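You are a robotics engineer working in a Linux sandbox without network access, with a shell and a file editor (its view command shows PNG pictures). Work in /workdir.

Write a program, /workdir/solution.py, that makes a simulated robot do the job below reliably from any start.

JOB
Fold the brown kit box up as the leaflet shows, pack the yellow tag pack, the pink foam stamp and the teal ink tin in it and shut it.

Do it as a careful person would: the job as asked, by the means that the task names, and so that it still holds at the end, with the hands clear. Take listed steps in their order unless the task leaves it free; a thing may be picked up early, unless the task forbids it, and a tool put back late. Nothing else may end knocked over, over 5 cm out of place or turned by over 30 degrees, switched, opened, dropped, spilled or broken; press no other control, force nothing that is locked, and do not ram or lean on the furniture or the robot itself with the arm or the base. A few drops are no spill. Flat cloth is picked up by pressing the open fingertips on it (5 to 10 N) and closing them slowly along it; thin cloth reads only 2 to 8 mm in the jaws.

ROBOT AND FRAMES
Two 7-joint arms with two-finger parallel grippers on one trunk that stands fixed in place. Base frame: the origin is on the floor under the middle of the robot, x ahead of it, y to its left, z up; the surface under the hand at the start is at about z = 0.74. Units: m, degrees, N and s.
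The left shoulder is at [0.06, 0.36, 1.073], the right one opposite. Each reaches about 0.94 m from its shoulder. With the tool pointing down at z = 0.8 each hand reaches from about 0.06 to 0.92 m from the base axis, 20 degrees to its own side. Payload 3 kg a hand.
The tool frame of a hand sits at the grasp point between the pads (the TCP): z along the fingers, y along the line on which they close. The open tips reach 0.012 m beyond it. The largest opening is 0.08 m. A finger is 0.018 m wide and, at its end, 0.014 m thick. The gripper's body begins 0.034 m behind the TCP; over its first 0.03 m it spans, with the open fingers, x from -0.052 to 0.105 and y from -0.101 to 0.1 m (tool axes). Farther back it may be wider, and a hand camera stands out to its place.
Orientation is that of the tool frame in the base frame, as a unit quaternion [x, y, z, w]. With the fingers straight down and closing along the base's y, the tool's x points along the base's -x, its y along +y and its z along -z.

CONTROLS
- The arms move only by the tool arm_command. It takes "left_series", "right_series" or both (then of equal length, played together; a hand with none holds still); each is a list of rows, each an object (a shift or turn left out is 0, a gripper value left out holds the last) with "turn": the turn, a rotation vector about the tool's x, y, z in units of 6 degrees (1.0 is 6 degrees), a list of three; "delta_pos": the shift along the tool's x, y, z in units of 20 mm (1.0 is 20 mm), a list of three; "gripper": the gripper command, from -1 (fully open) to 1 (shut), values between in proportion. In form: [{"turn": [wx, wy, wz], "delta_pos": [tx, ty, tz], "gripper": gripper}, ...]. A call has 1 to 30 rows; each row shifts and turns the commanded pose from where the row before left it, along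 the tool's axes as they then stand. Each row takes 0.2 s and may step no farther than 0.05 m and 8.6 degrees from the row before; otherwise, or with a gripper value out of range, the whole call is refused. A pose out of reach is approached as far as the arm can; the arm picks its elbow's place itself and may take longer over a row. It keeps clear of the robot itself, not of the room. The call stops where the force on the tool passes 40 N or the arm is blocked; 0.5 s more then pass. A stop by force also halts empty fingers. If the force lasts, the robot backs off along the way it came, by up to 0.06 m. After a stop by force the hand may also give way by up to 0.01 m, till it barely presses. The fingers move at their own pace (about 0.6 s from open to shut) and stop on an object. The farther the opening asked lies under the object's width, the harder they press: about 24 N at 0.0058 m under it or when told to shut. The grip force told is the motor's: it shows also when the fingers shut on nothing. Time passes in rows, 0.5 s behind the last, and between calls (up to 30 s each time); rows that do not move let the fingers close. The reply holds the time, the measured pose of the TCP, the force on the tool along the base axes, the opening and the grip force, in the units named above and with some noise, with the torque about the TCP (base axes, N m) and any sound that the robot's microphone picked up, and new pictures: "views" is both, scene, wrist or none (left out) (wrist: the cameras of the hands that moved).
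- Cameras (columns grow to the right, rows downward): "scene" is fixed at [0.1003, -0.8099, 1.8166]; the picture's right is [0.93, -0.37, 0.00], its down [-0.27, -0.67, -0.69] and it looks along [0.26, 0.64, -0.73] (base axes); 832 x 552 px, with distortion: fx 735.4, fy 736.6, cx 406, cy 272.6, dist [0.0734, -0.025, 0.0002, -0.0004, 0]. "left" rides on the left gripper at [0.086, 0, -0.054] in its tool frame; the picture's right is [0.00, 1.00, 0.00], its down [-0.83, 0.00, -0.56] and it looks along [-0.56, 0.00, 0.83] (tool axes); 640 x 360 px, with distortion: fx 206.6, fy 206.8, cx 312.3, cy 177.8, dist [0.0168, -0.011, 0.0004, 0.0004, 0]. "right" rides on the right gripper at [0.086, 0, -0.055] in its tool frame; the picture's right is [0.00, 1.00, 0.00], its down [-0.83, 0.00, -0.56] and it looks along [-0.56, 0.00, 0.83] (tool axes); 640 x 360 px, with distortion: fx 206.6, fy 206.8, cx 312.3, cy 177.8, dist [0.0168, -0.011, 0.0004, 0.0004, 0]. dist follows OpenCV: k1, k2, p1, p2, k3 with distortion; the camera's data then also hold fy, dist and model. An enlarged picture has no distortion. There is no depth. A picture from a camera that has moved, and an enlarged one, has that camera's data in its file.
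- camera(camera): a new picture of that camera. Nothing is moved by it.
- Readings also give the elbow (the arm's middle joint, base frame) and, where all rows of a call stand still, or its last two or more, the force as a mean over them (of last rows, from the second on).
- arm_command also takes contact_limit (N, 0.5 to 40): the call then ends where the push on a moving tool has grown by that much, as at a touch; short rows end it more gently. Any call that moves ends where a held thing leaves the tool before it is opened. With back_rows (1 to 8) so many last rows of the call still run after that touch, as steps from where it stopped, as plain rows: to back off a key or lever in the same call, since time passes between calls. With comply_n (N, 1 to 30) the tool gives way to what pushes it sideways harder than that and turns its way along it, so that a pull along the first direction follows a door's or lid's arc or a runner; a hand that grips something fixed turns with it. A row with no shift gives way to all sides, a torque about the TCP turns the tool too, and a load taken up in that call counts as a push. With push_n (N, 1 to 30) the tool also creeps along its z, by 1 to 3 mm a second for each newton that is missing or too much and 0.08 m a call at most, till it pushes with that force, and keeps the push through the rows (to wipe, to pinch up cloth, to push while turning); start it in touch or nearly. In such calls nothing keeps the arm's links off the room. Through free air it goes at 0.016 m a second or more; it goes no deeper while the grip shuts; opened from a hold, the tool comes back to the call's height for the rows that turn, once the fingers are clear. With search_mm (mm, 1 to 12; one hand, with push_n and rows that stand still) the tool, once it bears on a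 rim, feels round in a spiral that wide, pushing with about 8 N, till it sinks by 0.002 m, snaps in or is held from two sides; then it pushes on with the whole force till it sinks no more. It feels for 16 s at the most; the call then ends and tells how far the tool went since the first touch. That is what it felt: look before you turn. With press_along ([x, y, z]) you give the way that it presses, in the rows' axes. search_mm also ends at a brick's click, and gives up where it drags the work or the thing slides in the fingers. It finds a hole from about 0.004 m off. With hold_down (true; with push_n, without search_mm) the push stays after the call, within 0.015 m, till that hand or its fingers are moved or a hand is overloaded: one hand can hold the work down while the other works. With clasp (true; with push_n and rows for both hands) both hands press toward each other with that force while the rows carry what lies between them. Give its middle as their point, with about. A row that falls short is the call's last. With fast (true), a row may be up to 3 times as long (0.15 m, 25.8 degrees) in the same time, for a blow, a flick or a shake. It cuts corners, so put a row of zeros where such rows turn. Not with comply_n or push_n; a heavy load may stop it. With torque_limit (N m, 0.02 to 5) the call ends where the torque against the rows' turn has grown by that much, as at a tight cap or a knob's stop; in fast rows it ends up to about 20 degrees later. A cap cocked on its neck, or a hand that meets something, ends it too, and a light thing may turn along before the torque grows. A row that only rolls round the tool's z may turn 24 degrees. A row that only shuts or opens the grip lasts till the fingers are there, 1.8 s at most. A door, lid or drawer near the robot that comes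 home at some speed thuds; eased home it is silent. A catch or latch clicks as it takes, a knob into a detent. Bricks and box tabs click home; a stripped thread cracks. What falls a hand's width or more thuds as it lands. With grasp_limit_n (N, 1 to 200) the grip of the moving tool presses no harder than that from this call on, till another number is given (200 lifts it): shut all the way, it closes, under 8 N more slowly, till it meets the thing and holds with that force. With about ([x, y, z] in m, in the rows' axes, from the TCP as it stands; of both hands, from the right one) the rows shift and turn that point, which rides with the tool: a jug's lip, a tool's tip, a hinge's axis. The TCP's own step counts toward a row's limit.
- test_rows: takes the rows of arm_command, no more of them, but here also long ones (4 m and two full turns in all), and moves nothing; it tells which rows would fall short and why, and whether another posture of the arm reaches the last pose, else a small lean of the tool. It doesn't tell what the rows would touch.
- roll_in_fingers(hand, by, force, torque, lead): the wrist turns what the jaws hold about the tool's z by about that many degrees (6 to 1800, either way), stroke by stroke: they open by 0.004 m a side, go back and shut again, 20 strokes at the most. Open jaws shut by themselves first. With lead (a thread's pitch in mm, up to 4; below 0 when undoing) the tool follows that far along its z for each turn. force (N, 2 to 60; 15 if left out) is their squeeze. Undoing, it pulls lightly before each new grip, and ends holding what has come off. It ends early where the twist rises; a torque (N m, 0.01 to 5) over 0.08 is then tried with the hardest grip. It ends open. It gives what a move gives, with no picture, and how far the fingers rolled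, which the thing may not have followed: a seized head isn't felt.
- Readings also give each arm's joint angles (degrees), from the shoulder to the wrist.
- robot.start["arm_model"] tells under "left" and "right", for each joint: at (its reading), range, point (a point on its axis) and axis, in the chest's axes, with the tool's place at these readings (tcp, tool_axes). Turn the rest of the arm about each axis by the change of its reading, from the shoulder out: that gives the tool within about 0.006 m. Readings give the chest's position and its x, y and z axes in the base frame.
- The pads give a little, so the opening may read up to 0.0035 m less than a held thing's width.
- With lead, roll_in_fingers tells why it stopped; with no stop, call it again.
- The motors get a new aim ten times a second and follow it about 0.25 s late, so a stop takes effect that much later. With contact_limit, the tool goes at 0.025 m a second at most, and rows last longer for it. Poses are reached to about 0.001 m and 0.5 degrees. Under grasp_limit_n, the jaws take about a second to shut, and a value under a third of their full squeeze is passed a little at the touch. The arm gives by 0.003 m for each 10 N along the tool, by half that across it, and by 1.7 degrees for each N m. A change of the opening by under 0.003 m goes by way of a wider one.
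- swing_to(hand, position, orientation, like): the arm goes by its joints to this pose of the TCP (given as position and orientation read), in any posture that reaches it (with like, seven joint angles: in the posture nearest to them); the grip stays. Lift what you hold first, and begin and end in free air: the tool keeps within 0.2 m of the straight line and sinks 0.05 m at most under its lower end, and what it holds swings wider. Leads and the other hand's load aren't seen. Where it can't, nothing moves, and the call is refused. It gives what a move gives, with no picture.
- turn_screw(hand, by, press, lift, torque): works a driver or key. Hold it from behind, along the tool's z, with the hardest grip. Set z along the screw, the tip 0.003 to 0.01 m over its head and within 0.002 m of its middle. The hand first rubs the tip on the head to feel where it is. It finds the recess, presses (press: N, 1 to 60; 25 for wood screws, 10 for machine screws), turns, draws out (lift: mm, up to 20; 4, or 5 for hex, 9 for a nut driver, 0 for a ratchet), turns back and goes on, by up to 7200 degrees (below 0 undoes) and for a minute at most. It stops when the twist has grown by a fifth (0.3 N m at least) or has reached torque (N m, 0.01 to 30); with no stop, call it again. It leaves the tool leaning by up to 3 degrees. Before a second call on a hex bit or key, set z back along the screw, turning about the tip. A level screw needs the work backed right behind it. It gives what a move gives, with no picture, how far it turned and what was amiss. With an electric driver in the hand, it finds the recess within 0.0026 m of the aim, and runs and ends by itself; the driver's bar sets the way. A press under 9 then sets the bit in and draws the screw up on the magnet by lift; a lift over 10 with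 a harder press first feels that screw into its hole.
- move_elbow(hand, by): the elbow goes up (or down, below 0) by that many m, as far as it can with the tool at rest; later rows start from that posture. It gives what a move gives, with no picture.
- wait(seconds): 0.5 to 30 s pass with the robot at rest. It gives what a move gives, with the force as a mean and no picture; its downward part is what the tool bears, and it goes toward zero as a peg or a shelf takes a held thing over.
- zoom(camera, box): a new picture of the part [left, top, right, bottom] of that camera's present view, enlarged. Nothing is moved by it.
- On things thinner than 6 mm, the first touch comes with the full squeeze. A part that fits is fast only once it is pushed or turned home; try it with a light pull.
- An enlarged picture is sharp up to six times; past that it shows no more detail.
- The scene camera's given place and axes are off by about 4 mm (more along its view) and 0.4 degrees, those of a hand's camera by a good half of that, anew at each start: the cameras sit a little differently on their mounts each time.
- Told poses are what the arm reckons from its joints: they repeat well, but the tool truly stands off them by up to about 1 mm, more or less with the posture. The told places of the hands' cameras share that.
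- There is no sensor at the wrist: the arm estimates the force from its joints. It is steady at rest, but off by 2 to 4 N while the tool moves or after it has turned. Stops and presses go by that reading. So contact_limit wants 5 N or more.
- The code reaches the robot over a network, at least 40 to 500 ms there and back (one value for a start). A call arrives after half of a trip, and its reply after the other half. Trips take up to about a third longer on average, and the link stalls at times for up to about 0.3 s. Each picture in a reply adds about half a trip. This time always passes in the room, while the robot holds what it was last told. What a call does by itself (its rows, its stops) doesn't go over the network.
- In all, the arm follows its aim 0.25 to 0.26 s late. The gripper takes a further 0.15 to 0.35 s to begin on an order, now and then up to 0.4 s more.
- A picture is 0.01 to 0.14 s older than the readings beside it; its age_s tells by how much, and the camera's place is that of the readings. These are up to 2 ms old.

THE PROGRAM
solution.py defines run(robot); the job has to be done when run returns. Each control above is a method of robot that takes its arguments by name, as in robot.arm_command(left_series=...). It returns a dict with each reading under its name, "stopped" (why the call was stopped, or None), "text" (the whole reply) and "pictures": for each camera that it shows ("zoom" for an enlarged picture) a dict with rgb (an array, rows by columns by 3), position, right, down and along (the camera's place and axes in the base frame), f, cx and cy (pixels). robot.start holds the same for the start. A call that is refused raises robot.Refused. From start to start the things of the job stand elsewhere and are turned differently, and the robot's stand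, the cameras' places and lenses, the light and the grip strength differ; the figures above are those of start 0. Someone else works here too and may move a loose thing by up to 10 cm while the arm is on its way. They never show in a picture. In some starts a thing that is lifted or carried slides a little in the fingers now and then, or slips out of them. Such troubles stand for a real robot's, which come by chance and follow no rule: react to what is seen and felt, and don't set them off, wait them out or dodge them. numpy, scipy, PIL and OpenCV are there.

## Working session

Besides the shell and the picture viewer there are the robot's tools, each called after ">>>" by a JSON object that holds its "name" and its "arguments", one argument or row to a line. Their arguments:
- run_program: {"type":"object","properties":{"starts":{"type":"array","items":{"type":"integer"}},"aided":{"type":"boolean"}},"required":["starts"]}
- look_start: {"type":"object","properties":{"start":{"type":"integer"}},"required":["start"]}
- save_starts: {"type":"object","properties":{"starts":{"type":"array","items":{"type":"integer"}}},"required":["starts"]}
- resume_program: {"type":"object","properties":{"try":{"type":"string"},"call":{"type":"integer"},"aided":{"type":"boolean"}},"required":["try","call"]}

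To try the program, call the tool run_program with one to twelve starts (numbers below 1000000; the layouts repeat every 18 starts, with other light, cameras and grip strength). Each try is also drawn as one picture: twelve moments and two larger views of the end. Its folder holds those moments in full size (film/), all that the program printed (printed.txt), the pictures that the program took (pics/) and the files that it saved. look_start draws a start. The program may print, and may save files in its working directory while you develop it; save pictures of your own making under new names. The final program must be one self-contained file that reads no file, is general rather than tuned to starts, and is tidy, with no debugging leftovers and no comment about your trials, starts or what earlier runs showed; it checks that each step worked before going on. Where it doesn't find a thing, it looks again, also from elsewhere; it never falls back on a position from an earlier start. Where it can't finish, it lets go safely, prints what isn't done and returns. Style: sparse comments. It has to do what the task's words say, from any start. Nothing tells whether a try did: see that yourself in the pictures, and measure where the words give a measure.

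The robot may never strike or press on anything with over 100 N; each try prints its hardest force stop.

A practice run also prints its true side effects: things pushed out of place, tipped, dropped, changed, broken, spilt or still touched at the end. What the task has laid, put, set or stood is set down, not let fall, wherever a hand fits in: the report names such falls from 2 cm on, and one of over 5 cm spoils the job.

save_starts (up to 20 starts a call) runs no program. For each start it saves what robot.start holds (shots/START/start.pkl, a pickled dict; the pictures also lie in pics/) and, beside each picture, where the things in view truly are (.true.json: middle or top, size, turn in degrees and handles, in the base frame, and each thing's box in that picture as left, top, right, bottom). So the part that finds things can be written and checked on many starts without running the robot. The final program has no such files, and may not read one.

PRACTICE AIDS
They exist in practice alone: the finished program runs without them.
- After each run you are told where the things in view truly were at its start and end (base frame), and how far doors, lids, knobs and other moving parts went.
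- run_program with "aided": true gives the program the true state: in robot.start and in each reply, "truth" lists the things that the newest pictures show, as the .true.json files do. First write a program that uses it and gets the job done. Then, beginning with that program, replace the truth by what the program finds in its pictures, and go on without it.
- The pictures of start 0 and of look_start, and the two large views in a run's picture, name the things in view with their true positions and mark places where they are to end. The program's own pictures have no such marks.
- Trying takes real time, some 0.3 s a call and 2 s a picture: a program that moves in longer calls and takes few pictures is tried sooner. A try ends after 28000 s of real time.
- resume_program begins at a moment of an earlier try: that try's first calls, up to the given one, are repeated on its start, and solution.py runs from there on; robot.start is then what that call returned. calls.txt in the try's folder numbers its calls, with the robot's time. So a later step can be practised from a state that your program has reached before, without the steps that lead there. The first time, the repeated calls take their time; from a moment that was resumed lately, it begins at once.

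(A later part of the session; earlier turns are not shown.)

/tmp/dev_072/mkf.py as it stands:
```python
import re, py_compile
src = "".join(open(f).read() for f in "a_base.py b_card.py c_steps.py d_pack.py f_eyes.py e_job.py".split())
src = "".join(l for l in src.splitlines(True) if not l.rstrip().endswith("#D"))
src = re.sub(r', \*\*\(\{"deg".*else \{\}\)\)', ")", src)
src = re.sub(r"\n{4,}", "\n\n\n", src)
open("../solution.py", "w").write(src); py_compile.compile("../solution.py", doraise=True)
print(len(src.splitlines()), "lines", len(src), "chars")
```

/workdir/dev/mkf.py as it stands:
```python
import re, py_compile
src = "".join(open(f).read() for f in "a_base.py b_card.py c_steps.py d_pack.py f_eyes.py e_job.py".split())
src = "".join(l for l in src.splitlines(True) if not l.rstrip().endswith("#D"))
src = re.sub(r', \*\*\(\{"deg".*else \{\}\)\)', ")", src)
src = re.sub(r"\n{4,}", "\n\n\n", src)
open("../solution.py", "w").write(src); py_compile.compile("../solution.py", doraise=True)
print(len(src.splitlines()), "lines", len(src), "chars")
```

>>> {"name": "resume_program", "arguments": {
  "try": "072_start214",
  "call": 289,
  "aided": true
}}

```text
start 214: the program ran to its end; ended at 662 s after 104 calls; force stops 0; side effects: none; picture: runs/086_start214/film.png
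truly, at the start (base frame, m): brown kit box middle [0.727, -0.003, 0.747], turned 175.0 degrees; yellow tag pack middle [0.752, 0.246, 0.755], turned 129.0 degrees; brown kit box inside top [0.727, -0.005, 0.749], turned 175.0 degrees; pink foam stamp middle [0.803, 0.447, 0.754], turned -88.0 degrees; teal ink tin middle [0.703, 0.451, 0.754], turned 126.0 degrees; brown kit box right back ear middle [0.6, -0.1, 0.747], turned to 0.0 degrees (shut 90.0, open 0.0); brown kit box right lid wing middle [0.6, -0.207, 0.747], turned to 0.0 degrees (shut 90.0, open 0.0); brown kit box right side middle [0.609, 0.008, 0.747], turned to 0.0 degrees (shut 90.0, open 0.0); brown kit box back wall middle [0.717, -0.111, 0.747], turned to -0.0 degrees (shut 90.0, open 0.0); brown kit box lid middle [0.708, -0.214, 0.747], turned to 0.0 degrees (shut 90.0, open 0.0); brown kit box right front ear middle [0.619, 0.115, 0.747], turned to -0.0 degrees (shut 90.0, open 0.0); brown kit box lid flap middle [0.699, -0.312, 0.747], turned to 0.0 degrees (shut 90.0, open 0.0); brown kit box front wall middle [0.737, 0.105, 0.747], turned to -0.0 degrees (shut 90.0, open 0.0); black work board middle [0.815, -0.033, 0.743], turned -95.0 degrees; brown kit box left back ear middle [0.835, -0.121, 0.747], turned to 0.0 degrees (shut 90.0, open 0.0); brown kit box left lid wing middle [0.814, -0.227, 0.747], turned to 0.0 degrees (shut 90.0, open 0.0)
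truly, at the end (base frame, m): brown kit box wall top middle [0.641, 0.004, 0.801], turned to 81.7 degrees (shut 90.0, open 0.0); brown kit box front wall middle [0.64, 0.008, 0.774], turned to 89.5 degrees (shut 90.0, open 0.0); brown kit box inner wall middle [0.641, 0.001, 0.775], turned to 97.5 degrees (shut 90.0, open 0.0); brown kit box lid middle [0.648, -0.078, 0.797], turned to 92.0 degrees (shut 90.0, open 0.0); brown kit box right lid wing middle [0.56, -0.083, 0.777], turned to 88.0 degrees (shut 90.0, open 0.0); brown kit box right side middle [0.556, -0.082, 0.774], turned to 89.8 degrees (shut 90.0, open 0.0); brown kit box left side middle [0.738, -0.066, 0.774], turned to 89.9 degrees (shut 90.0, open 0.0); brown kit box back wall middle [0.654, -0.155, 0.774], turned to 90.5 degrees (shut 90.0, open 0.0); black work board middle [0.815, -0.033, 0.743], turned -95.0 degrees; leaflet middle [0.986, -0.049, 0.879], turned -95.0 degrees; yellow t-shirt middle [0.851, -0.738, 0.773], its own corners (two of the hem, then the upper outer ends) [[0.941, -0.708, 0.75], [0.859, -0.701, 0.741], [0.78, -0.669, 0.745], [0.888, -0.824, 0.741]], the middle of its top edge [0.771, -0.777, 0.754], 20% lying open
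truly, parts that move: brown kit box right back ear turns from 90 (shut) to 0 (open) degrees: 0 at the start, 0 to 92.3 on the way, 92.2 at the end; brown kit box right lid wing turns from 90 (shut) to 0 (open) degrees: 0 at the start, 0 to 111.1 on the way, 88 at the end; brown kit box right side turns from 90 (shut) to 0 (open) degrees: 0 at the start, 0 to 90.2 on the way, 89.8 at the end; brown kit box back wall turns from 90 (shut) to 0 (open) degrees: -0 at the start, -0 to 90.5 on the way, 90.5 at the end; brown kit box lid turns from 90 (shut) to 0 (open) degrees: 0 at the start, 0 to 92 on the way, 92 at the end; brown kit box right front ear turns from 90 (shut) to 0 (open) degrees: -0 at the start, -0 to -0 on the way, -0 at the end; brown kit box lid flap turns from 90 (shut) to 0 (open) degrees: 0 at the start, 0 to 110.9 on the way, 92.3 at the end; brown kit box front wall turns from 90 (shut) to 0 (open) degrees: -0 at the start, -0 to 90.3 on the way, 89.5 at the end
plan pink foam stamp room 6 az 177 [0.273 0.558 0.006] [-22.   0.]
again sc0.55 err-4,-1,0,-1 [-4. -1.  0.]
plan pink foam stamp room 6 az 177 [0.27  0.556 0.006] [-22.   0.]
again sc0.50 err-6,-1,0,-1 [-2.  0.  0.]
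low [ 2. -0.  0.]
elbow left 14 9 [13. 29. 18.]
item pink foam stamp sc0.80 err-1,0,0,1 [ 70. 346.   0.]
37 == pack sup0.73 err-0.5,0.3,-0.2 Lfe:0~90 Rfe:0~90 t=548 Lbe=91 Rbe=92 Bw=42 Lid=11 Lw=52 Rw=54 Fl=92 d[1,0,1] 0 sw1,32
plan pink foam stamp room 9 az 91 [0.07  0.346 0.006] [0. 0.]
again sc0.81 err-1,0,0,1 [0. 0. 0.]
plan pink foam stamp room 9 az 91 [0.07  0.346 0.006] [0. 0.]
again sc0.85 err-1,1,0,-1 [0. 1. 0.]
low [-2. -0. -1.]
item pink foam stamp sc0.65 err-2,-0,0,-2 [-33. -32.   3.]
58 == pack sup0.70 err-0.6,0.3,-0.1 Lfe:0~90 Rfe:0~90 t=576 Lbe=91 Rbe=92 Bw=42 Lid=11 Lw=52 Rw=54 Fl=92 d[1,0,1] 0 sw2,32
plan teal ink tin room 7 az 127 [0.081 0.524 0.004] [0. 0.]
again sc0.84 err-2,1,0,4 [ 1.  3. -1.]
plan teal ink tin room 7 az 127 [0.082 0.527 0.004] [0. 0.]
again sc0.62 err-0,0,0,4 [ 2. -1. -0.]
low [-3.  0.  3.]
item teal ink tin sc0.84 err-1,1,0,2 [-34.  23.   3.]
79 == pack sup0.74 err-0.9,0.3,-0.1 Lfe:0~90 Rfe:0~90 t=608 Lbe=91 Rbe=92 Bw=42 Lid=11 Lw=52 Rw=54 Fl=92 d[1,0,1] 0 sw8,32
82 up l[-50,73,57]F[-7,2,19] r[72,-10,143]F[-1,-1,1] Bw=90 Lid=36 Lw=52 Rw=54 d[1,0,2] 0 sw15,59
87 squeezed l[-92,-17,147]F[-12,3,-1] r[45,-24,150]F[9,-1,1] Bw=87 Lid=30 Lw=107 Rw=104 d[1,1,2] 1 sw-11,62
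88 58 l[-89,22,93]F[-7,1,0] r[44,20,106]F[5,0,2] Bw=87 Lid=57 Lw=108 Rw=111 d[1,-1,1] 2 sw-12,49
89 rel l[-130,21,95]F[-2,1,1] r[62,13,123]F[-1,0,0] Bw=87 Lid=58 Lw=88 Rw=88 d[2,1,1] 2 sw-13,42
elbow right 43 36 [-22.  51.  50.]
93 followed sup0.61 err-0.4,1.2,-0.0 Lfe:0~90 Rfe:0~90 l[-34,110,78]F[-1,0,1] r[58,7,104]F[1,-1,2] Bw=90 Lid=65 Lw=88 Rw=88 Fl=92 d[1,-1,1] 0 sw20,32
95 tuck l[-35,71,74]F[-3,2,1] r[60,12,104]F[1,1,2] Lid=66 Lw=88 Rw=88 Fl=109 d[1,1,1] 0 sw19,33
96 77 l[-36,75,63]F[-2,3,0] r[60,19,84]F[0,-1,4] Lid=77 Lw=88 Rw=88 Fl=111 d[1,1,1] 0 sw20,33
98 home l[-35,134,103]F[-1,1,0] r[60,22,59]F[0,-2,2] Bw=90 Lid=92 Lw=88 Rw=88 Fl=92 d[1,1,1] 0 sw18,33
elbow right 19 36 [-64.  38.  70.]
104 == shut sup0.71 err-0.2,0.4,0.0 Lfe:0~90 Rfe:0~90 t=662 Lbe=91 Rbe=92 Bw=90 Lid=92 Lw=88 Rw=88 Fl=92 d[0,0,1] 0 sw7,36
Ls=90 Rs=90 Fw=90 Wt=82 Iw=98 Lbe=91 Rbe=92 Bw=90 Lid=92 Lw=88 Rw=88 Fl=92 box=[0.647, -0.074] yaw=-175.0
```

```bash
cd /workdir/dev; python3 mkf.py; cp ../solution.py /tmp/final_v3.py; rm -rf /tmp/dev_087; cp -r /workdir/dev /tmp/dev_087; grep -nE "#D|log\(|stage\(|DBG|fake|truth|open\(" ../solution.py; python3 -m pyflakes ../solution.py 2>&1 | head
```

```text
1508 lines 79044 chars
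944:        logs = np.log(self.rgb + 4) - self.board_colour(origin, boards)
964:        logs = np.log(self.sample(cv2.blur(self.rgb, (7, 7)), spots)[self.sample(self.free, spots) > 0.99] + 4)
1475:        def is_open():
1480:            if is_open():
1487:        self.crease("shut", act, lambda: is_open() and self.lid_station(0.025)(), {"back wall": 82, "lid": 85, "far wing": 60, "near wing": 60},
python3.13: No module named pyflakes
```

>>> {"name": "run_program", "arguments": {
  "starts": [302,304,306,307,310,312,315,316,318,319,321,323]
}}

```text
start 302: the program ran to its end; ended at 571 s after 318 calls; force stops 0; side effects: none; picture: runs/087_start302/film.png
truly, at the start (base frame, m): brown kit box middle [0.689, 0.049, 0.747], turned -177.0 degrees; yellow tag pack middle [0.684, 0.384, 0.755], turned 67.0 degrees; brown kit box inside top [0.689, 0.048, 0.749], turned -177.0 degrees; pink foam stamp middle [0.622, 0.469, 0.756], turned 36.0 degrees; teal ink tin middle [0.804, 0.265, 0.756], turned 174.0 degrees; brown kit box right back ear middle [0.576, -0.064, 0.747], turned to 0.0 degrees (shut 90.0, open 0.0); brown kit box right side middle [0.571, 0.044, 0.747], turned to 0.0 degrees (shut 90.0, open 0.0); brown kit box right front ear middle [0.566, 0.151, 0.747], turned to -0.0 degrees (shut 90.0, open 0.0); brown kit box right lid wing middle [0.592, -0.17, 0.747], turned to 0.0 degrees (shut 90.0, open 0.0); brown kit box inner wall middle [0.681, 0.217, 0.747], turned to -0.0 degrees (shut 90.0, open 0.0); brown kit box wall top middle [0.683, 0.187, 0.747], turned to -0.0 degrees (shut 90.0, open 0.0); brown kit box front wall middle [0.684, 0.158, 0.747], turned to -0.0 degrees (shut 90.0, open 0.0); brown kit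 box back wall middle [0.694, -0.059, 0.747], turned to -0.0 degrees (shut 90.0, open 0.0)
truly, at the end (base frame, m): brown kit box wall top middle [0.613, 0.005, 0.801], turned to 85.5 degrees (shut 90.0, open 0.0); brown kit box front wall middle [0.613, 0.008, 0.774], turned to 89.5 degrees (shut 90.0, open 0.0); brown kit box inner wall middle [0.614, 0.001, 0.775], turned to 93.7 degrees (shut 90.0, open 0.0); brown kit box lid middle [0.62, -0.078, 0.797], turned to 92.0 degrees (shut 90.0, open 0.0); brown kit box right lid wing middle [0.532, -0.082, 0.777], turned to 88.1 degrees (shut 90.0, open 0.0); brown kit box right side middle [0.528, -0.08, 0.774], turned to 89.9 degrees (shut 90.0, open 0.0); brown kit box left side middle [0.711, -0.066, 0.774], turned to 89.8 degrees (shut 90.0, open 0.0); brown kit box back wall middle [0.626, -0.154, 0.774], turned to 90.5 degrees (shut 90.0, open 0.0); black work board middle [0.78, 0.032, 0.743], turned -87.0 degrees; leaflet middle [0.952, 0.04, 0.879], turned -87.0 degrees; yellow t-shirt middle [0.801, -0.739, 0.773], its own corners (two of the hem, then the upper outer ends) [[0.891, -0.708, 0.75], [0.809, -0.701, 0.741], [0.73, -0.669, 0.745], [0.837, -0.825, 0.741]], the middle of its top edge [0.72, -0.777, 0.754], 20% lying open
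truly, parts that move: brown kit box right back ear turns from 90 (shut) to 0 (open) degrees: 0 at the start, -27.1 to 157.9 on the way, 91.1 at the end; brown kit box right side turns from 90 (shut) to 0 (open) degrees: 0 at the start, -3.3 to 146 on the way, 89.9 at the end; brown kit box right front ear turns from 90 (shut) to 0 (open) degrees: -0 at the start, -27.1 to 148.4 on the way, 89.6 at the end; brown kit box right lid wing turns from 90 (shut) to 0 (open) degrees: 0 at the start, -5.6 to 109.8 on the way, 88.1 at the end; brown kit box inner wall turns from 90 (shut) to 0 (open) degrees: -0 at the start, -0 to 110 on the way, 93.7 at the end; brown kit box wall top turns from 90 (shut) to 0 (open) degrees: -0 at the start, -0.1 to 97.8 on the way, 85.5 at the end; brown kit box front wall turns from 90 (shut) to 0 (open) degrees: -0 at the start, -0 to 90.6 on the way, 89.5 at the end; brown kit box back wall turns from 90 (shut) to 0 (open) degrees: -0 at the start, -5.6 to 90.5 on the way, 90.5 at the end
The box is folded, packed and shut.

start 304: the program ran to its end; ended at 605 s after 359 calls; force stops 0; side effects: none; picture: runs/087_start304/film.png
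truly, at the start (base frame, m): brown kit box middle [0.727, -0.003, 0.747], turned 175.0 degrees; yellow tag pack middle [0.752, 0.246, 0.755], turned 129.0 degrees; brown kit box inside top [0.727, -0.005, 0.749], turned 175.0 degrees; pink foam stamp middle [0.803, 0.447, 0.754], turned -89.0 degrees; teal ink tin middle [0.703, 0.45, 0.754], turned 126.0 degrees; brown kit box right back ear middle [0.6, -0.1, 0.747], turned to 0.0 degrees (shut 90.0, open 0.0); brown kit box right side middle [0.609, 0.007, 0.747], turned to 0.0 degrees (shut 90.0, open 0.0); brown kit box right lid wing middle [0.6, -0.207, 0.747], turned to 0.0 degrees (shut 90.0, open 0.0); brown kit box right front ear middle [0.619, 0.114, 0.747], turned to -0.0 degrees (shut 90.0, open 0.0)
truly, at the end (base frame, m): brown kit box wall top middle [0.637, 0.003, 0.801], turned to 81.1 degrees (shut 90.0, open 0.0); brown kit box front wall middle [0.637, 0.007, 0.774], turned to 89.5 degrees (shut 90.0, open 0.0); brown kit box inner wall middle [0.638, 0.0, 0.775], turned to 98.1 degrees (shut 90.0, open 0.0); brown kit box lid middle [0.644, -0.079, 0.797], turned to 92.0 degrees (shut 90.0, open 0.0); brown kit box right lid wing middle [0.557, -0.084, 0.777], turned to 88.1 degrees (shut 90.0, open 0.0); brown kit box right side middle [0.553, -0.083, 0.774], turned to 89.9 degrees (shut 90.0, open 0.0); brown kit box left side middle [0.735, -0.067, 0.774], turned to 89.9 degrees (shut 90.0, open 0.0); brown kit box back wall middle [0.651, -0.156, 0.774], turned to 90.5 degrees (shut 90.0, open 0.0); black work board middle [0.815, -0.033, 0.743], turned -95.0 degrees; leaflet middle [0.986, -0.049, 0.879], turned -95.0 degrees
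truly, parts that move: brown kit box right back ear turns from 90 (shut) to 0 (open) degrees: 0 at the start, -27.9 to 158.7 on the way, 91.3 at the end; brown kit box right side turns from 90 (shut) to 0 (open) degrees: 0 at the start, -3.4 to 146.7 on the way, 89.9 at the end; brown kit box right lid wing turns from 90 (shut) to 0 (open) degrees: 0 at the start, -2 to 112.3 on the way, 88.1 at the end; brown kit box right front ear turns from 90 (shut) to 0 (open) degrees: -0 at the start, -27.9 to 148.3 on the way, 89.6 at the end; brown kit box front wall turns from 90 (shut) to 0 (open) degrees: -0 at the start, -0 to 90.6 on the way, 89.5 at the end; brown kit box lid turns from 90 (shut) to 0 (open) degrees: 0 at the start, -3.4 to 92 on the way, 92 at the end; brown kit box wall top turns from 90 (shut) to 0 (open) degrees: -0 at the start, -0.1 to 97.7 on the way, 81.1 at the end; brown kit box inner wall turns from 90 (shut) to 0 (open) degrees: 0 at the start, 0 to 108.9 on the way, 98.1 at the end
The box is folded, packed and shut.

start 306: the program ran to its end; ended at 673 s after 361 calls; force stops 0; side effects: none; picture: runs/087_start306/film.png
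truly, at the start (base frame, m): brown kit box middle [0.525, -0.039, 0.747], turned 177.0 degrees; yellow tag pack middle [0.67, 0.307, 0.755], turned -99.0 degrees; brown kit box inside top [0.525, -0.041, 0.749], turned 177.0 degrees; pink foam stamp middle [0.393, 0.193, 0.756], turned 125.0 degrees; teal ink tin middle [0.519, 0.41, 0.755], turned 104.0 degrees; brown kit box back wall middle [0.519, -0.148, 0.747], turned to -0.0 degrees (shut 90.0, open 0.0); black work board middle [0.614, -0.066, 0.743], turned -93.0 degrees; brown kit box left side middle [0.643, -0.046, 0.747], turned to 0.0 degrees (shut 90.0, open 0.0); brown kit box left back ear middle [0.637, -0.153, 0.747], turned to 0.0 degrees (shut 90.0, open 0.0); brown kit box right side middle [0.407, -0.033, 0.747], turned to 0.0 degrees (shut 90.0, open 0.0); brown kit box right back ear middle [0.402, -0.14, 0.747], turned to 0.0 degrees (shut 90.0, open 0.0); brown kit box front wall middle [0.531, 0.069, 0.747], turned to -0.0 degrees (shut 90.0, open 0.0); leaflet middle [0.786, -0.076, 0.879], turned -93.0 degrees; brown kit box lid middle [0.514, -0.25, 0.747], turned to 0.0 degrees (shut 90.0, open 0.0); brown kit box wall top middle [0.533, 0.099, 0.747], turned to -0.0 degrees (shut 90.0, open 0.0); brown kit box left front ear middle [0.649, 0.061, 0.747], turned to -0.0 degrees (shut 90.0, open 0.0)
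truly, at the end (base frame, m): brown kit box wall top middle [0.494, 0.007, 0.801], turned to 84.4 degrees (shut 90.0, open 0.0); brown kit box front wall middle [0.493, 0.01, 0.774], turned to 89.5 degrees (shut 90.0, open 0.0); brown kit box inner wall middle [0.494, 0.003, 0.775], turned to 94.8 degrees (shut 90.0, open 0.0); brown kit box lid middle [0.501, -0.076, 0.798], turned to 91.6 degrees (shut 90.0, open 0.0); brown kit box left lid wing middle [0.588, -0.065, 0.777], turned to 88.0 degrees (shut 90.0, open 0.0); brown kit box left side middle [0.592, -0.063, 0.774], turned to 89.6 degrees (shut 90.0, open 0.0); brown kit box right side middle [0.41, -0.08, 0.774], turned to 89.9 degrees (shut 90.0, open 0.0); black work board middle [0.615, -0.066, 0.743], turned -93.0 degrees; brown kit box back wall middle [0.508, -0.152, 0.774], turned to 90.5 degrees (shut 90.0, open 0.0); leaflet middle [0.786, -0.076, 0.879], turned -93.0 degrees
truly, parts that move: brown kit box back wall turns from 90 (shut) to 0 (open) degrees: -0 at the start, -5 to 90.5 on the way, 90.5 at the end; brown kit box left side turns from 90 (shut) to 0 (open) degrees: 0 at the start, 0 to 146.7 on the way, 89.6 at the end; brown kit box left back ear turns from 90 (shut) to 0 (open) degrees: 0 at the start, -27.9 to 160.9 on the way, 92.6 at the end; brown kit box right side turns from 90 (shut) to 0 (open) degrees: 0 at the start, -5.1 to 147.4 on the way, 89.9 at the end; brown kit box right back ear turns from 90 (shut) to 0 (open) degrees: 0 at the start, -30.1 to 155.7 on the way, 90 at the end; brown kit box front wall turns from 90 (shut) to 0 (open) degrees: -0 at the start, -0.1 to 90.6 on the way, 89.5 at the end; brown kit box lid turns from 90 (shut) to 0 (open) degrees: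 0 at the start, -3 to 91.6 on the way, 91.6 at the end; brown kit box wall top turns from 90 (shut) to 0 (open) degrees: -0 at the start, -0 to 97.9 on the way, 84.4 at the end
The box is folded, packed and shut.

start 307: the program ran to its end; ended at 610 s after 334 calls; force stops 0; side effects: none; picture: runs/087_start307/film.png
truly, at the start (base frame, m): brown kit box middle [0.665, 0.022, 0.747], turned 177.0 degrees; yellow tag pack middle [0.828, 0.338, 0.755], turned -140.0 degrees; brown kit box inside top [0.665, 0.02, 0.749], turned 177.0 degrees; pink foam stamp middle [0.632, 0.316, 0.756], turned -128.0 degrees; teal ink tin middle [0.515, 0.305, 0.756], turned 170.0 degrees; brown kit box back wall middle [0.66, -0.086, 0.747], turned to -0.0 degrees (shut 90.0, open 0.0); brown kit box lid middle [0.654, -0.189, 0.747], turned to 0.0 degrees (shut 90.0, open 0.0); brown kit box left back ear middle [0.778, -0.092, 0.747], turned to 0.0 degrees (shut 90.0, open 0.0); brown kit box left lid wing middle [0.762, -0.198, 0.747], turned to 0.0 degrees (shut 90.0, open 0.0); brown kit box right front ear middle [0.553, 0.135, 0.747], turned to -0.0 degrees (shut 90.0, open 0.0); black work board middle [0.754, -0.004, 0.743], turned -93.0 degrees; brown kit box right back ear middle [0.542, -0.08, 0.747], turned to 0.0 degrees (shut 90.0, open 0.0); brown kit box right lid wing middle [0.547, -0.187, 0.747], turned to 0.0 degrees (shut 90.0, open 0.0); leaflet middle [0.926, -0.013, 0.879], turned -93.0 degrees; brown kit box left side middle [0.783, 0.016, 0.747], turned to 0.0 degrees (shut 90.0, open 0.0); brown kit box inner wall middle [0.674, 0.189, 0.747], turned to -0.0 degrees (shut 90.0, open 0.0)
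truly, at the end (base frame, m): brown kit box wall top middle [0.575, 0.006, 0.801], turned to 82.5 degrees (shut 90.0, open 0.0); brown kit box front wall middle [0.574, 0.01, 0.774], turned to 89.5 degrees (shut 90.0, open 0.0); brown kit box inner wall middle [0.575, 0.003, 0.775], turned to 96.6 degrees (shut 90.0, open 0.0); brown kit box lid middle [0.582, -0.076, 0.797], turned to 92.0 degrees (shut 90.0, open 0.0); brown kit box right side middle [0.49, -0.08, 0.774], turned to 90.0 degrees (shut 90.0, open 0.0); brown kit box left side middle [0.673, -0.064, 0.774], turned to 89.8 degrees (shut 90.0, open 0.0); brown kit box back wall middle [0.588, -0.153, 0.774], turned to 90.5 degrees (shut 90.0, open 0.0); black work board middle [0.755, -0.004, 0.743], turned -93.0 degrees; leaflet middle [0.926, -0.013, 0.879], turned -93.0 degrees; yellow t-shirt middle [0.801, -0.689, 0.773], its own corners (two of the hem, then the upper outer ends) [[0.891, -0.658, 0.75], [0.809, -0.651, 0.741], [0.73, -0.619, 0.745], [0.837, -0.775, 0.741]], the middle of its top edge [0.72, -0.727, 0.754], 20% lying open
truly, parts that move: brown kit box back wall turns from 90 (shut) to 0 (open) degrees: -0 at the start, -0.6 to 90.5 on the way, 90.5 at the end; brown kit box lid turns from 90 (shut) to 0 (open) degrees: 0 at the start, -3.4 to 92 on the way, 92 at the end; brown kit box left back ear turns from 90 (shut) to 0 (open) degrees: 0 at the start, -27.1 to 160.2 on the way, 92.3 at the end; brown kit box left lid wing turns from 90 (shut) to 0 (open) degrees: 0 at the start, 0 to 110.4 on the way, 88 at the end; brown kit box right front ear turns from 90 (shut) to 0 (open) degrees: -0 at the start, -27.9 to 149.3 on the way, 89.6 at the end; brown kit box right back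 ear turns from 90 (shut) to 0 (open) degrees: 0 at the start, -27.9 to 158.6 on the way, 91.7 at the end; brown kit box right lid wing turns from 90 (shut) to 0 (open) degrees: 0 at the start, -3.6 to 110.3 on the way, 88.1 at the end; brown kit box left side turns from 90 (shut) to 0 (open) degrees: 0 at the start, 0 to 146.1 on the way, 89.8 at the end
The box is folded, packed and shut.

start 310: the program ran to its end; ended at 576 s after 332 calls; force stops 0; side effects: none; picture: runs/087_start310/film.png
truly, at the start (base frame, m): brown kit box middle [0.574, 0.065, 0.747], turned -178.0 degrees; yellow tag pack middle [0.58, 0.321, 0.755], turned -101.0 degrees; brown kit box inside top [0.574, 0.064, 0.749], turned -178.0 degrees; pink foam stamp middle [0.692, 0.357, 0.756], turned 76.0 degrees; teal ink tin middle [0.592, 0.48, 0.756], turned 78.0 degrees; leaflet middle [0.836, 0.053, 0.879], turned -88.0 degrees; brown kit box left back ear middle [0.695, -0.038, 0.747], turned to 0.0 degrees (shut 90.0, open 0.0); black work board middle [0.664, 0.047, 0.743], turned -88.0 degrees; brown kit box left side middle [0.692, 0.07, 0.747], turned to 0.0 degrees (shut 90.0, open 0.0); brown kit box back wall middle [0.577, -0.043, 0.747], turned to -0.0 degrees (shut 90.0, open 0.0); brown kit box left lid wing middle [0.689, -0.145, 0.747], turned to 0.0 degrees (shut 90.0, open 0.0); brown kit box lid middle [0.581, -0.146, 0.747], turned to 0.0 degrees (shut 90.0, open 0.0); brown kit box inner wall middle [0.568, 0.233, 0.747], turned to -0.0 degrees (shut 90.0, open 0.0); brown kit box left front ear middle [0.688, 0.177, 0.747], turned to -0.0 degrees (shut 90.0, open 0.0); brown kit box right front ear middle [0.452, 0.169, 0.747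], turned to -0.0 degrees (shut 90.0, open 0.0); brown kit box wall top middle [0.569, 0.203, 0.747], turned to -0.0 degrees (shut 90.0, open 0.0)
truly, at the end (base frame, m): brown kit box wall top middle [0.55, 0.014, 0.801], turned to 82.8 degrees (shut 90.0, open 0.0); brown kit box front wall middle [0.549, 0.017, 0.774], turned to 89.5 degrees (shut 90.0, open 0.0); brown kit box inner wall middle [0.55, 0.01, 0.775], turned to 96.4 degrees (shut 90.0, open 0.0); brown kit box lid middle [0.558, -0.069, 0.797], turned to 92.0 degrees (shut 90.0, open 0.0); brown kit box right lid wing middle [0.471, -0.076, 0.777], turned to 88.0 degrees (shut 90.0, open 0.0); brown kit box right side middle [0.467, -0.074, 0.774], turned to 89.7 degrees (shut 90.0, open 0.0); brown kit box left side middle [0.649, -0.055, 0.774], turned to 89.8 degrees (shut 90.0, open 0.0); black work board middle [0.665, 0.047, 0.743], turned -88.0 degrees; brown kit box back wall middle [0.566, -0.145, 0.774], turned to 90.5 degrees (shut 90.0, open 0.0); leaflet middle [0.836, 0.053, 0.879], turned -88.0 degrees; yellow t-shirt middle [0.751, -0.689, 0.773], its own corners (two of the hem, then the upper outer ends) [[0.841, -0.658, 0.75], [0.759, -0.651, 0.741], [0.68, -0.619, 0.745], [0.787, -0.775, 0.741]], the middle of its top edge [0.67, -0.727, 0.754], 20% lying open
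truly, parts that move: brown kit box left back ear turns from 90 (shut) to 0 (open) degrees: 0 at the start, -27.9 to 160.5 on the way, 92.2 at the end; brown kit box left side turns from 90 (shut) to 0 (open) degrees: 0 at the start, 0 to 146.8 on the way, 89.8 at the end; brown kit box back wall turns from 90 (shut) to 0 (open) degrees: -0 at the start, -5.6 to 90.5 on the way, 90.5 at the end; brown kit box left lid wing turns from 90 (shut) to 0 (open) degrees: 0 at the start, -0.1 to 111.8 on the way, 88.1 at the end; brown kit box lid turns from 90 (shut) to 0 (open) degrees: 0 at the start, -3.4 to 92 on the way, 92 at the end; brown kit box inner wall turns from 90 (shut) to 0 (open) degrees: -0 at the start, -0 to 110.5 on the way, 96.4 at the end; brown kit box left front ear turns from 90 (shut) to 0 (open) degrees: -0 at the start, -27.9 to 142.4 on the way, 89.6 at the end; brown kit box right front ear turns from 90 (shut) to 0 (open) degrees: -0 at the start, -33.4 to 147.5 on the way, 89.6 at the end
The box is folded, packed and shut.

start 312: the program ran to its end; ended at 630 s after 346 calls; force stops 0; side effects: none; picture: runs/087_start312/film.png
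truly, at the start (base frame, m): brown kit box middle [0.546, 0.02, 0.747], turned -175.0 degrees; yellow tag pack middle [0.609, 0.274, 0.755], turned 179.0 degrees; brown kit box inside top [0.546, 0.019, 0.749], turned -175.0 degrees; pink foam stamp middle [0.512, 0.401, 0.756], turned -168.0 degrees; teal ink tin middle [0.414, 0.36, 0.756], turned -71.0 degrees; brown kit box right side middle [0.428, 0.01, 0.747], turned to 0.0 degrees (shut 90.0, open 0.0); brown kit box right front ear middle [0.419, 0.117, 0.747], turned to -0.0 degrees (shut 90.0, open 0.0); brown kit box front wall middle [0.536, 0.128, 0.747], turned to -0.0 degrees (shut 90.0, open 0.0); brown kit box wall top middle [0.534, 0.158, 0.747], turned to -0.0 degrees (shut 90.0, open 0.0); brown kit box right back ear middle [0.438, -0.097, 0.747], turned to 0.0 degrees (shut 90.0, open 0.0); brown kit box back wall middle [0.555, -0.088, 0.747], turned to -0.0 degrees (shut 90.0, open 0.0); brown kit box inner wall middle [0.531, 0.187, 0.747], turned to -0.0 degrees (shut 90.0, open 0.0); black work board middle [0.637, 0.007, 0.743], turned -85.0 degrees; brown kit box left side middle [0.663, 0.031, 0.747], turned to 0.0 degrees (shut 90.0, open 0.0); brown kit box left front ear middle [0.654, 0.138, 0.747], turned to -0.0 degrees (shut 90.0, open 0.0); brown kit box left back ear middle [0.673, -0.077, 0.747], turned to 0.0 degrees (shut 90.0, open 0.0)
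truly, at the end (base frame, m): brown kit box wall top middle [0.525, 0.004, 0.801], turned to 85.7 degrees (shut 90.0, open 0.0); brown kit box front wall middle [0.525, 0.008, 0.774], turned to 89.5 degrees (shut 90.0, open 0.0); brown kit box inner wall middle [0.525, 0.0, 0.775], turned to 93.5 degrees (shut 90.0, open 0.0); brown kit box lid middle [0.532, -0.079, 0.797], turned to 92.0 degrees (shut 90.0, open 0.0); brown kit box right lid wing middle [0.445, -0.084, 0.777], turned to 88.1 degrees (shut 90.0, open 0.0); brown kit box right side middle [0.441, -0.082, 0.774], turned to 90.1 degrees (shut 90.0, open 0.0); brown kit box left side middle [0.623, -0.066, 0.774], turned to 89.7 degrees (shut 90.0, open 0.0); black work board middle [0.638, 0.006, 0.743], turned -85.0 degrees; brown kit box back wall middle [0.539, -0.155, 0.774], turned to 90.5 degrees (shut 90.0, open 0.0); brown kit box right back ear middle [0.476, -0.156, 0.774], turned to 92.0 degrees (shut 90.0, open 0.0); leaflet middle [0.809, 0.022, 0.879], turned -85.0 degrees
truly, parts that move: brown kit box right side turns from 90 (shut) to 0 (open) degrees: 0 at the start, -4.5 to 149.9 on the way, 90.1 at the end; brown kit box right front ear turns from 90 (shut) to 0 (open) degrees: -0 at the start, -40.4 to 148.4 on the way, 89.6 at the end; brown kit box front wall turns from 90 (shut) to 0 (open) degrees: -0 at the start, -0 to 90.6 on the way, 89.5 at the end; brown kit box wall top turns from 90 (shut) to 0 (open) degrees: -0 at the start, -0.1 to 97.5 on the way, 85.7 at the end; brown kit box right back ear turns from 90 (shut) to 0 (open) degrees: 0 at the start, -40.4 to 159.1 on the way, 92 at the end; brown kit box back wall turns from 90 (shut) to 0 (open) degrees: -0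 at the start, -5.5 to 90.5 on the way, 90.5 at the end; brown kit box inner wall turns from 90 (shut) to 0 (open) degrees: -0 at the start, -0 to 101.5 on the way, 93.5 at the end; brown kit box left side turns from 90 (shut) to 0 (open) degrees: 0 at the start, 0 to 146.2 on the way, 89.7 at the end
The box is folded, packed and shut.

start 315: the program ran to its end; ended at 678 s after 322 calls; force stops 0; side effects: none; picture: runs/087_start315/film.png
truly, at the start (base frame, m): brown kit box middle [0.653, -0.051, 0.747], turned 178.0 degrees; yellow tag pack middle [0.557, 0.329, 0.755], turned -135.0 degrees; brown kit box inside top [0.653, -0.052, 0.749], turned 178.0 degrees; pink foam stamp middle [0.613, 0.202, 0.756], turned 104.0 degrees; teal ink tin middle [0.711, 0.185, 0.756], turned -89.0 degrees; brown kit box right side middle [0.535, -0.047, 0.747], turned to 0.0 degrees (shut 90.0, open 0.0); brown kit box right back ear middle [0.532, -0.154, 0.747], turned to 0.0 degrees (shut 90.0, open 0.0); brown kit box right front ear middle [0.538, 0.061, 0.747], turned to -0.0 degrees (shut 90.0, open 0.0); brown kit box right lid wing middle [0.539, -0.262, 0.747], turned to 0.0 degrees (shut 90.0, open 0.0); brown kit box back wall middle [0.65, -0.159, 0.747], turned to -0.0 degrees (shut 90.0, open 0.0); brown kit box front wall middle [0.656, 0.058, 0.747], turned to -0.0 degrees (shut 90.0, open 0.0); brown kit box wall top middle [0.657, 0.088, 0.747], turned to -0.0 degrees (shut 90.0, open 0.0); brown kit box inner wall middle [0.658, 0.117, 0.747], turned to -0.0 degrees (shut 90.0, open 0.0)
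truly, at the end (base frame, m): brown kit box wall top middle [0.576, 0.005, 0.801], turned to 81.4 degrees (shut 90.0, open 0.0); brown kit box front wall middle [0.576, 0.009, 0.774], turned to 89.5 degrees (shut 90.0, open 0.0); brown kit box inner wall middle [0.576, 0.002, 0.775], turned to 97.7 degrees (shut 90.0, open 0.0); brown kit box lid middle [0.582, -0.077, 0.797], turned to 91.9 degrees (shut 90.0, open 0.0); brown kit box right side middle [0.49, -0.079, 0.774], turned to 90.0 degrees (shut 90.0, open 0.0); brown kit box left side middle [0.673, -0.066, 0.774], turned to 89.7 degrees (shut 90.0, open 0.0); brown kit box back wall middle [0.588, -0.154, 0.774], turned to 90.5 degrees (shut 90.0, open 0.0); black work board middle [0.742, -0.075, 0.743], turned -92.0 degrees; leaflet middle [0.914, -0.08, 0.879], turned -92.0 degrees
truly, parts that move: brown kit box right side turns from 90 (shut) to 0 (open) degrees: 0 at the start, -10 to 148.2 on the way, 90 at the end; brown kit box right back ear turns from 90 (shut) to 0 (open) degrees: 0 at the start, -33.5 to 157.1 on the way, 91.3 at the end; brown kit box right front ear turns from 90 (shut) to 0 (open) degrees: -0 at the start, -33.6 to 147.6 on the way, 89.6 at the end; brown kit box right lid wing turns from 90 (shut) to 0 (open) degrees: 0 at the start, -10.1 to 113.5 on the way, 88.1 at the end; brown kit box back wall turns from 90 (shut) to 0 (open) degrees: -0 at the start, -5.6 to 90.5 on the way, 90.5 at the end; brown kit box front wall turns from 90 (shut) to 0 (open) degrees: -0 at the start, -0.1 to 90.6 on the way, 89.5 at the end; brown kit box wall top turns from 90 (shut) to 0 (open) degrees: -0 at the start, -0.1 to 97.7 on the way, 81.4 at the end; brown kit box inner wall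 turns from 90 (shut) to 0 (open) degrees: -0 at the start, -0 to 107.9 on the way, 97.7 at the end
The box is folded, packed and shut.

start 316: the program ran to its end; ended at 586 s after 330 calls; force stops 0; side effects: none; picture: runs/087_start316/film.png
truly, at the start (base frame, m): brown kit box middle [0.601, -0.076, 0.747], turned -173.0 degrees; yellow tag pack middle [0.641, 0.295, 0.755], turned -25.0 degrees; brown kit box inside top [0.601, -0.077, 0.749], turned -173.0 degrees; pink foam stamp middle [0.406, 0.207, 0.756], turned 73.0 degrees; teal ink tin middle [0.45, 0.321, 0.756], turned -88.0 degrees; brown kit box right side middle [0.484, -0.091, 0.747], turned to 0.0 degrees (shut 90.0, open 0.0); brown kit box right front ear middle [0.47, 0.016, 0.747], turned to -0.0 degrees (shut 90.0, open 0.0); brown kit box right back ear middle [0.498, -0.198, 0.747], turned to 0.0 degrees (shut 90.0, open 0.0); brown kit box front wall middle [0.587, 0.032, 0.747], turned to -0.0 degrees (shut 90.0, open 0.0); brown kit box wall top middle [0.583, 0.061, 0.747], turned to -0.0 degrees (shut 90.0, open 0.0); brown kit box inner wall middle [0.58, 0.09, 0.747], turned to -0.0 degrees (shut 90.0, open 0.0); brown kit box back wall middle [0.615, -0.183, 0.747], turned to -0.0 degrees (shut 90.0, open 0.0); brown kit box right lid wing middle [0.522, -0.302, 0.747], turned to 0.0 degrees (shut 90.0, open 0.0); black work board middle [0.693, -0.086, 0.743], turned -83.0 degrees
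truly, at the end (base frame, m): brown kit box wall top middle [0.557, 0.005, 0.801], turned to 82.9 degrees (shut 90.0, open 0.0); brown kit box front wall middle [0.557, 0.008, 0.774], turned to 89.5 degrees (shut 90.0, open 0.0); brown kit box inner wall middle [0.558, 0.001, 0.775], turned to 96.3 degrees (shut 90.0, open 0.0); brown kit box lid middle [0.564, -0.078, 0.797], turned to 91.8 degrees (shut 90.0, open 0.0); brown kit box right lid wing middle [0.476, -0.083, 0.777], turned to 88.1 degrees (shut 90.0, open 0.0); brown kit box right side middle [0.472, -0.081, 0.774], turned to 89.9 degrees (shut 90.0, open 0.0); brown kit box left side middle [0.655, -0.066, 0.774], turned to 89.8 degrees (shut 90.0, open 0.0); brown kit box back wall middle [0.57, -0.155, 0.774], turned to 90.5 degrees (shut 90.0, open 0.0); black work board middle [0.694, -0.086, 0.743], turned -83.0 degrees; leaflet middle [0.864, -0.064, 0.879], turned -83.0 degrees
truly, parts that move: brown kit box right side turns from 90 (shut) to 0 (open) degrees: 0 at the start, -4.7 to 147.6 on the way, 89.9 at the end; brown kit box right front ear turns from 90 (shut) to 0 (open) degrees: -0 at the start, -30.8 to 149.4 on the way, 89.6 at the end; brown kit box right back ear turns from 90 (shut) to 0 (open) degrees: 0 at the start, -30.7 to 157 on the way, 90.6 at the end; brown kit box front wall turns from 90 (shut) to 0 (open) degrees: -0 at the start, -0 to 90.6 on the way, 89.5 at the end; brown kit box wall top turns from 90 (shut) to 0 (open) degrees: -0 at the start, -0.1 to 97.7 on the way, 82.9 at the end; brown kit box inner wall turns from 90 (shut) to 0 (open) degrees: -0 at the start, -0 to 107.6 on the way, 96.3 at the end; brown kit box back wall turns from 90 (shut) to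 0 (open) degrees: -0 at the start, -3.8 to 90.5 on the way, 90.5 at the end; brown kit box right lid wing turns from 90 (shut) to 0 (open) degrees: 0 at the start, -5.5 to 111.9 on the way, 88.1 at the end
The box is folded, packed and shut.

start 318: the program ran to its end; ended at 581 s after 344 calls; force stops 0; side effects: none; picture: runs/087_start318/film.png
truly, at the start (base frame, m): brown kit box middle [0.642, -0.053, 0.747], turned -178.0 degrees; yellow tag pack middle [0.657, 0.198, 0.755], turned 19.0 degrees; brown kit box inside top [0.642, -0.055, 0.749], turned -178.0 degrees; pink foam stamp middle [0.698, 0.357, 0.756], turned -65.0 degrees; teal ink tin middle [0.524, 0.249, 0.756], turned -128.0 degrees; brown kit box right side middle [0.524, -0.058, 0.747], turned to 0.0 degrees (shut 90.0, open 0.0); brown kit box right back ear middle [0.528, -0.165, 0.747], turned to 0.0 degrees (shut 90.0, open 0.0); brown kit box right front ear middle [0.52, 0.05, 0.747], turned to -0.0 degrees (shut 90.0, open 0.0); brown kit box back wall middle [0.646, -0.162, 0.747], turned to -0.0 degrees (shut 90.0, open 0.0); brown kit box front wall middle [0.638, 0.055, 0.747], turned to -0.0 degrees (shut 90.0, open 0.0); brown kit box right lid wing middle [0.543, -0.272, 0.747], turned to 0.0 degrees (shut 90.0, open 0.0); brown kit box wall top middle [0.637, 0.085, 0.747], turned to -0.0 degrees (shut 90.0, open 0.0); brown kit box inner wall middle [0.636, 0.114, 0.747], turned to -0.0 degrees (shut 90.0, open 0.0); black work board middle [0.733, -0.072, 0.743], turned -88.0 degrees; brown kit box lid middle [0.65, -0.265, 0.747], turned to 0.0 degrees (shut 90.0, open 0.0); brown kit box left side middle [0.76, -0.049, 0.747], turned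 to 0.0 degrees (shut 90.0, open 0.0)
truly, at the end (base frame, m): brown kit box wall top middle [0.564, 0.005, 0.801], turned to 83.1 degrees (shut 90.0, open 0.0); brown kit box front wall middle [0.564, 0.008, 0.774], turned to 89.5 degrees (shut 90.0, open 0.0); brown kit box inner wall middle [0.564, 0.001, 0.775], turned to 96.1 degrees (shut 90.0, open 0.0); brown kit box lid middle [0.57, -0.078, 0.797], turned to 92.0 degrees (shut 90.0, open 0.0); brown kit box right lid wing middle [0.482, -0.081, 0.777], turned to 88.1 degrees (shut 90.0, open 0.0); brown kit box right side middle [0.478, -0.08, 0.774], turned to 89.9 degrees (shut 90.0, open 0.0); brown kit box left side middle [0.661, -0.067, 0.774], turned to 89.9 degrees (shut 90.0, open 0.0); brown kit box back wall middle [0.575, -0.155, 0.774], turned to 90.5 degrees (shut 90.0, open 0.0); black work board middle [0.734, -0.072, 0.743], turned -88.0 degrees; leaflet middle [0.905, -0.066, 0.879], turned -88.0 degrees
truly, parts that move: brown kit box right side turns from 90 (shut) to 0 (open) degrees: 0 at the start, -3.8 to 146.9 on the way, 89.9 at the end; brown kit box right back ear turns from 90 (shut) to 0 (open) degrees: 0 at the start, -27.9 to 159.6 on the way, 92 at the end; brown kit box right front ear turns from 90 (shut) to 0 (open) degrees: -0 at the start, -27.9 to 148.4 on the way, 89.6 at the end; brown kit box back wall turns from 90 (shut) to 0 (open) degrees: -0 at the start, -5.4 to 90.5 on the way, 90.5 at the end; brown kit box front wall turns from 90 (shut) to 0 (open) degrees: -0 at the start, -0 to 90.6 on the way, 89.5 at the end; brown kit box right lid wing turns from 90 (shut) to 0 (open) degrees: 0 at the start, -6.6 to 111.5 on the way, 88.1 at the end; brown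 kit box wall top turns from 90 (shut) to 0 (open) degrees: -0 at the start, -0.1 to 97.8 on the way, 83.1 at the end; brown kit box inner wall turns from 90 (shut) to 0 (open) degrees: -0 at the start, -0 to 109.3 on the way, 96.1 at the end
The box is folded, packed and shut.

start 319: the program ran to its end; ended at 694 s after 334 calls; force stops 0; side effects: none; picture: runs/087_start319/film.png
truly, at the start (base frame, m): brown kit box middle [0.537, 0.01, 0.747], turned -177.0 degrees; yellow tag pack middle [0.655, 0.321, 0.755], turned -92.0 degrees; brown kit box inside top [0.537, 0.009, 0.749], turned -177.0 degrees; pink foam stamp middle [0.477, 0.25, 0.756], turned 86.0 degrees; teal ink tin middle [0.549, 0.361, 0.756], turned -9.0 degrees; leaflet middle [0.799, 0.003, 0.879], turned -87.0 degrees; black work board middle [0.628, -0.006, 0.743], turned -87.0 degrees; brown kit box left side middle [0.655, 0.017, 0.747], turned to 0.0 degrees (shut 90.0, open 0.0); brown kit box left back ear middle [0.661, -0.091, 0.747], turned to 0.0 degrees (shut 90.0, open 0.0); brown kit box back wall middle [0.543, -0.098, 0.747], turned to -0.0 degrees (shut 90.0, open 0.0); brown kit box left lid wing middle [0.656, -0.198, 0.747], turned to 0.0 degrees (shut 90.0, open 0.0); brown kit box left front ear middle [0.649, 0.124, 0.747], turned to -0.0 degrees (shut 90.0, open 0.0); brown kit box lid middle [0.549, -0.201, 0.747], turned to 0.0 degrees (shut 90.0, open 0.0); brown kit box front wall middle [0.531, 0.119, 0.747], turned to -0.0 degrees (shut 90.0, open 0.0); brown kit box right side middle [0.419, 0.004, 0.747], turned to 0.0 degrees (shut 90.0, open 0.0); brown kit box right back ear middle [0.425, -0.103, 0.747], turned to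 0.0 degrees (shut 90.0, open 0.0)
truly, at the end (base frame, m): brown kit box wall top middle [0.512, 0.004, 0.801], turned to 84.8 degrees (shut 90.0, open 0.0); brown kit box front wall middle [0.512, 0.007, 0.774], turned to 89.5 degrees (shut 90.0, open 0.0); brown kit box inner wall middle [0.512, 0.0, 0.775], turned to 94.4 degrees (shut 90.0, open 0.0); brown kit box lid middle [0.519, -0.079, 0.797], turned to 91.9 degrees (shut 90.0, open 0.0); brown kit box left side middle [0.61, -0.067, 0.774], turned to 89.6 degrees (shut 90.0, open 0.0); brown kit box right side middle [0.427, -0.082, 0.774], turned to 90.0 degrees (shut 90.0, open 0.0); black work board middle [0.628, -0.006, 0.743], turned -87.0 degrees; brown kit box back wall middle [0.525, -0.156, 0.774], turned to 90.5 degrees (shut 90.0, open 0.0); leaflet middle [0.8, 0.003, 0.879], turned -87.0 degrees
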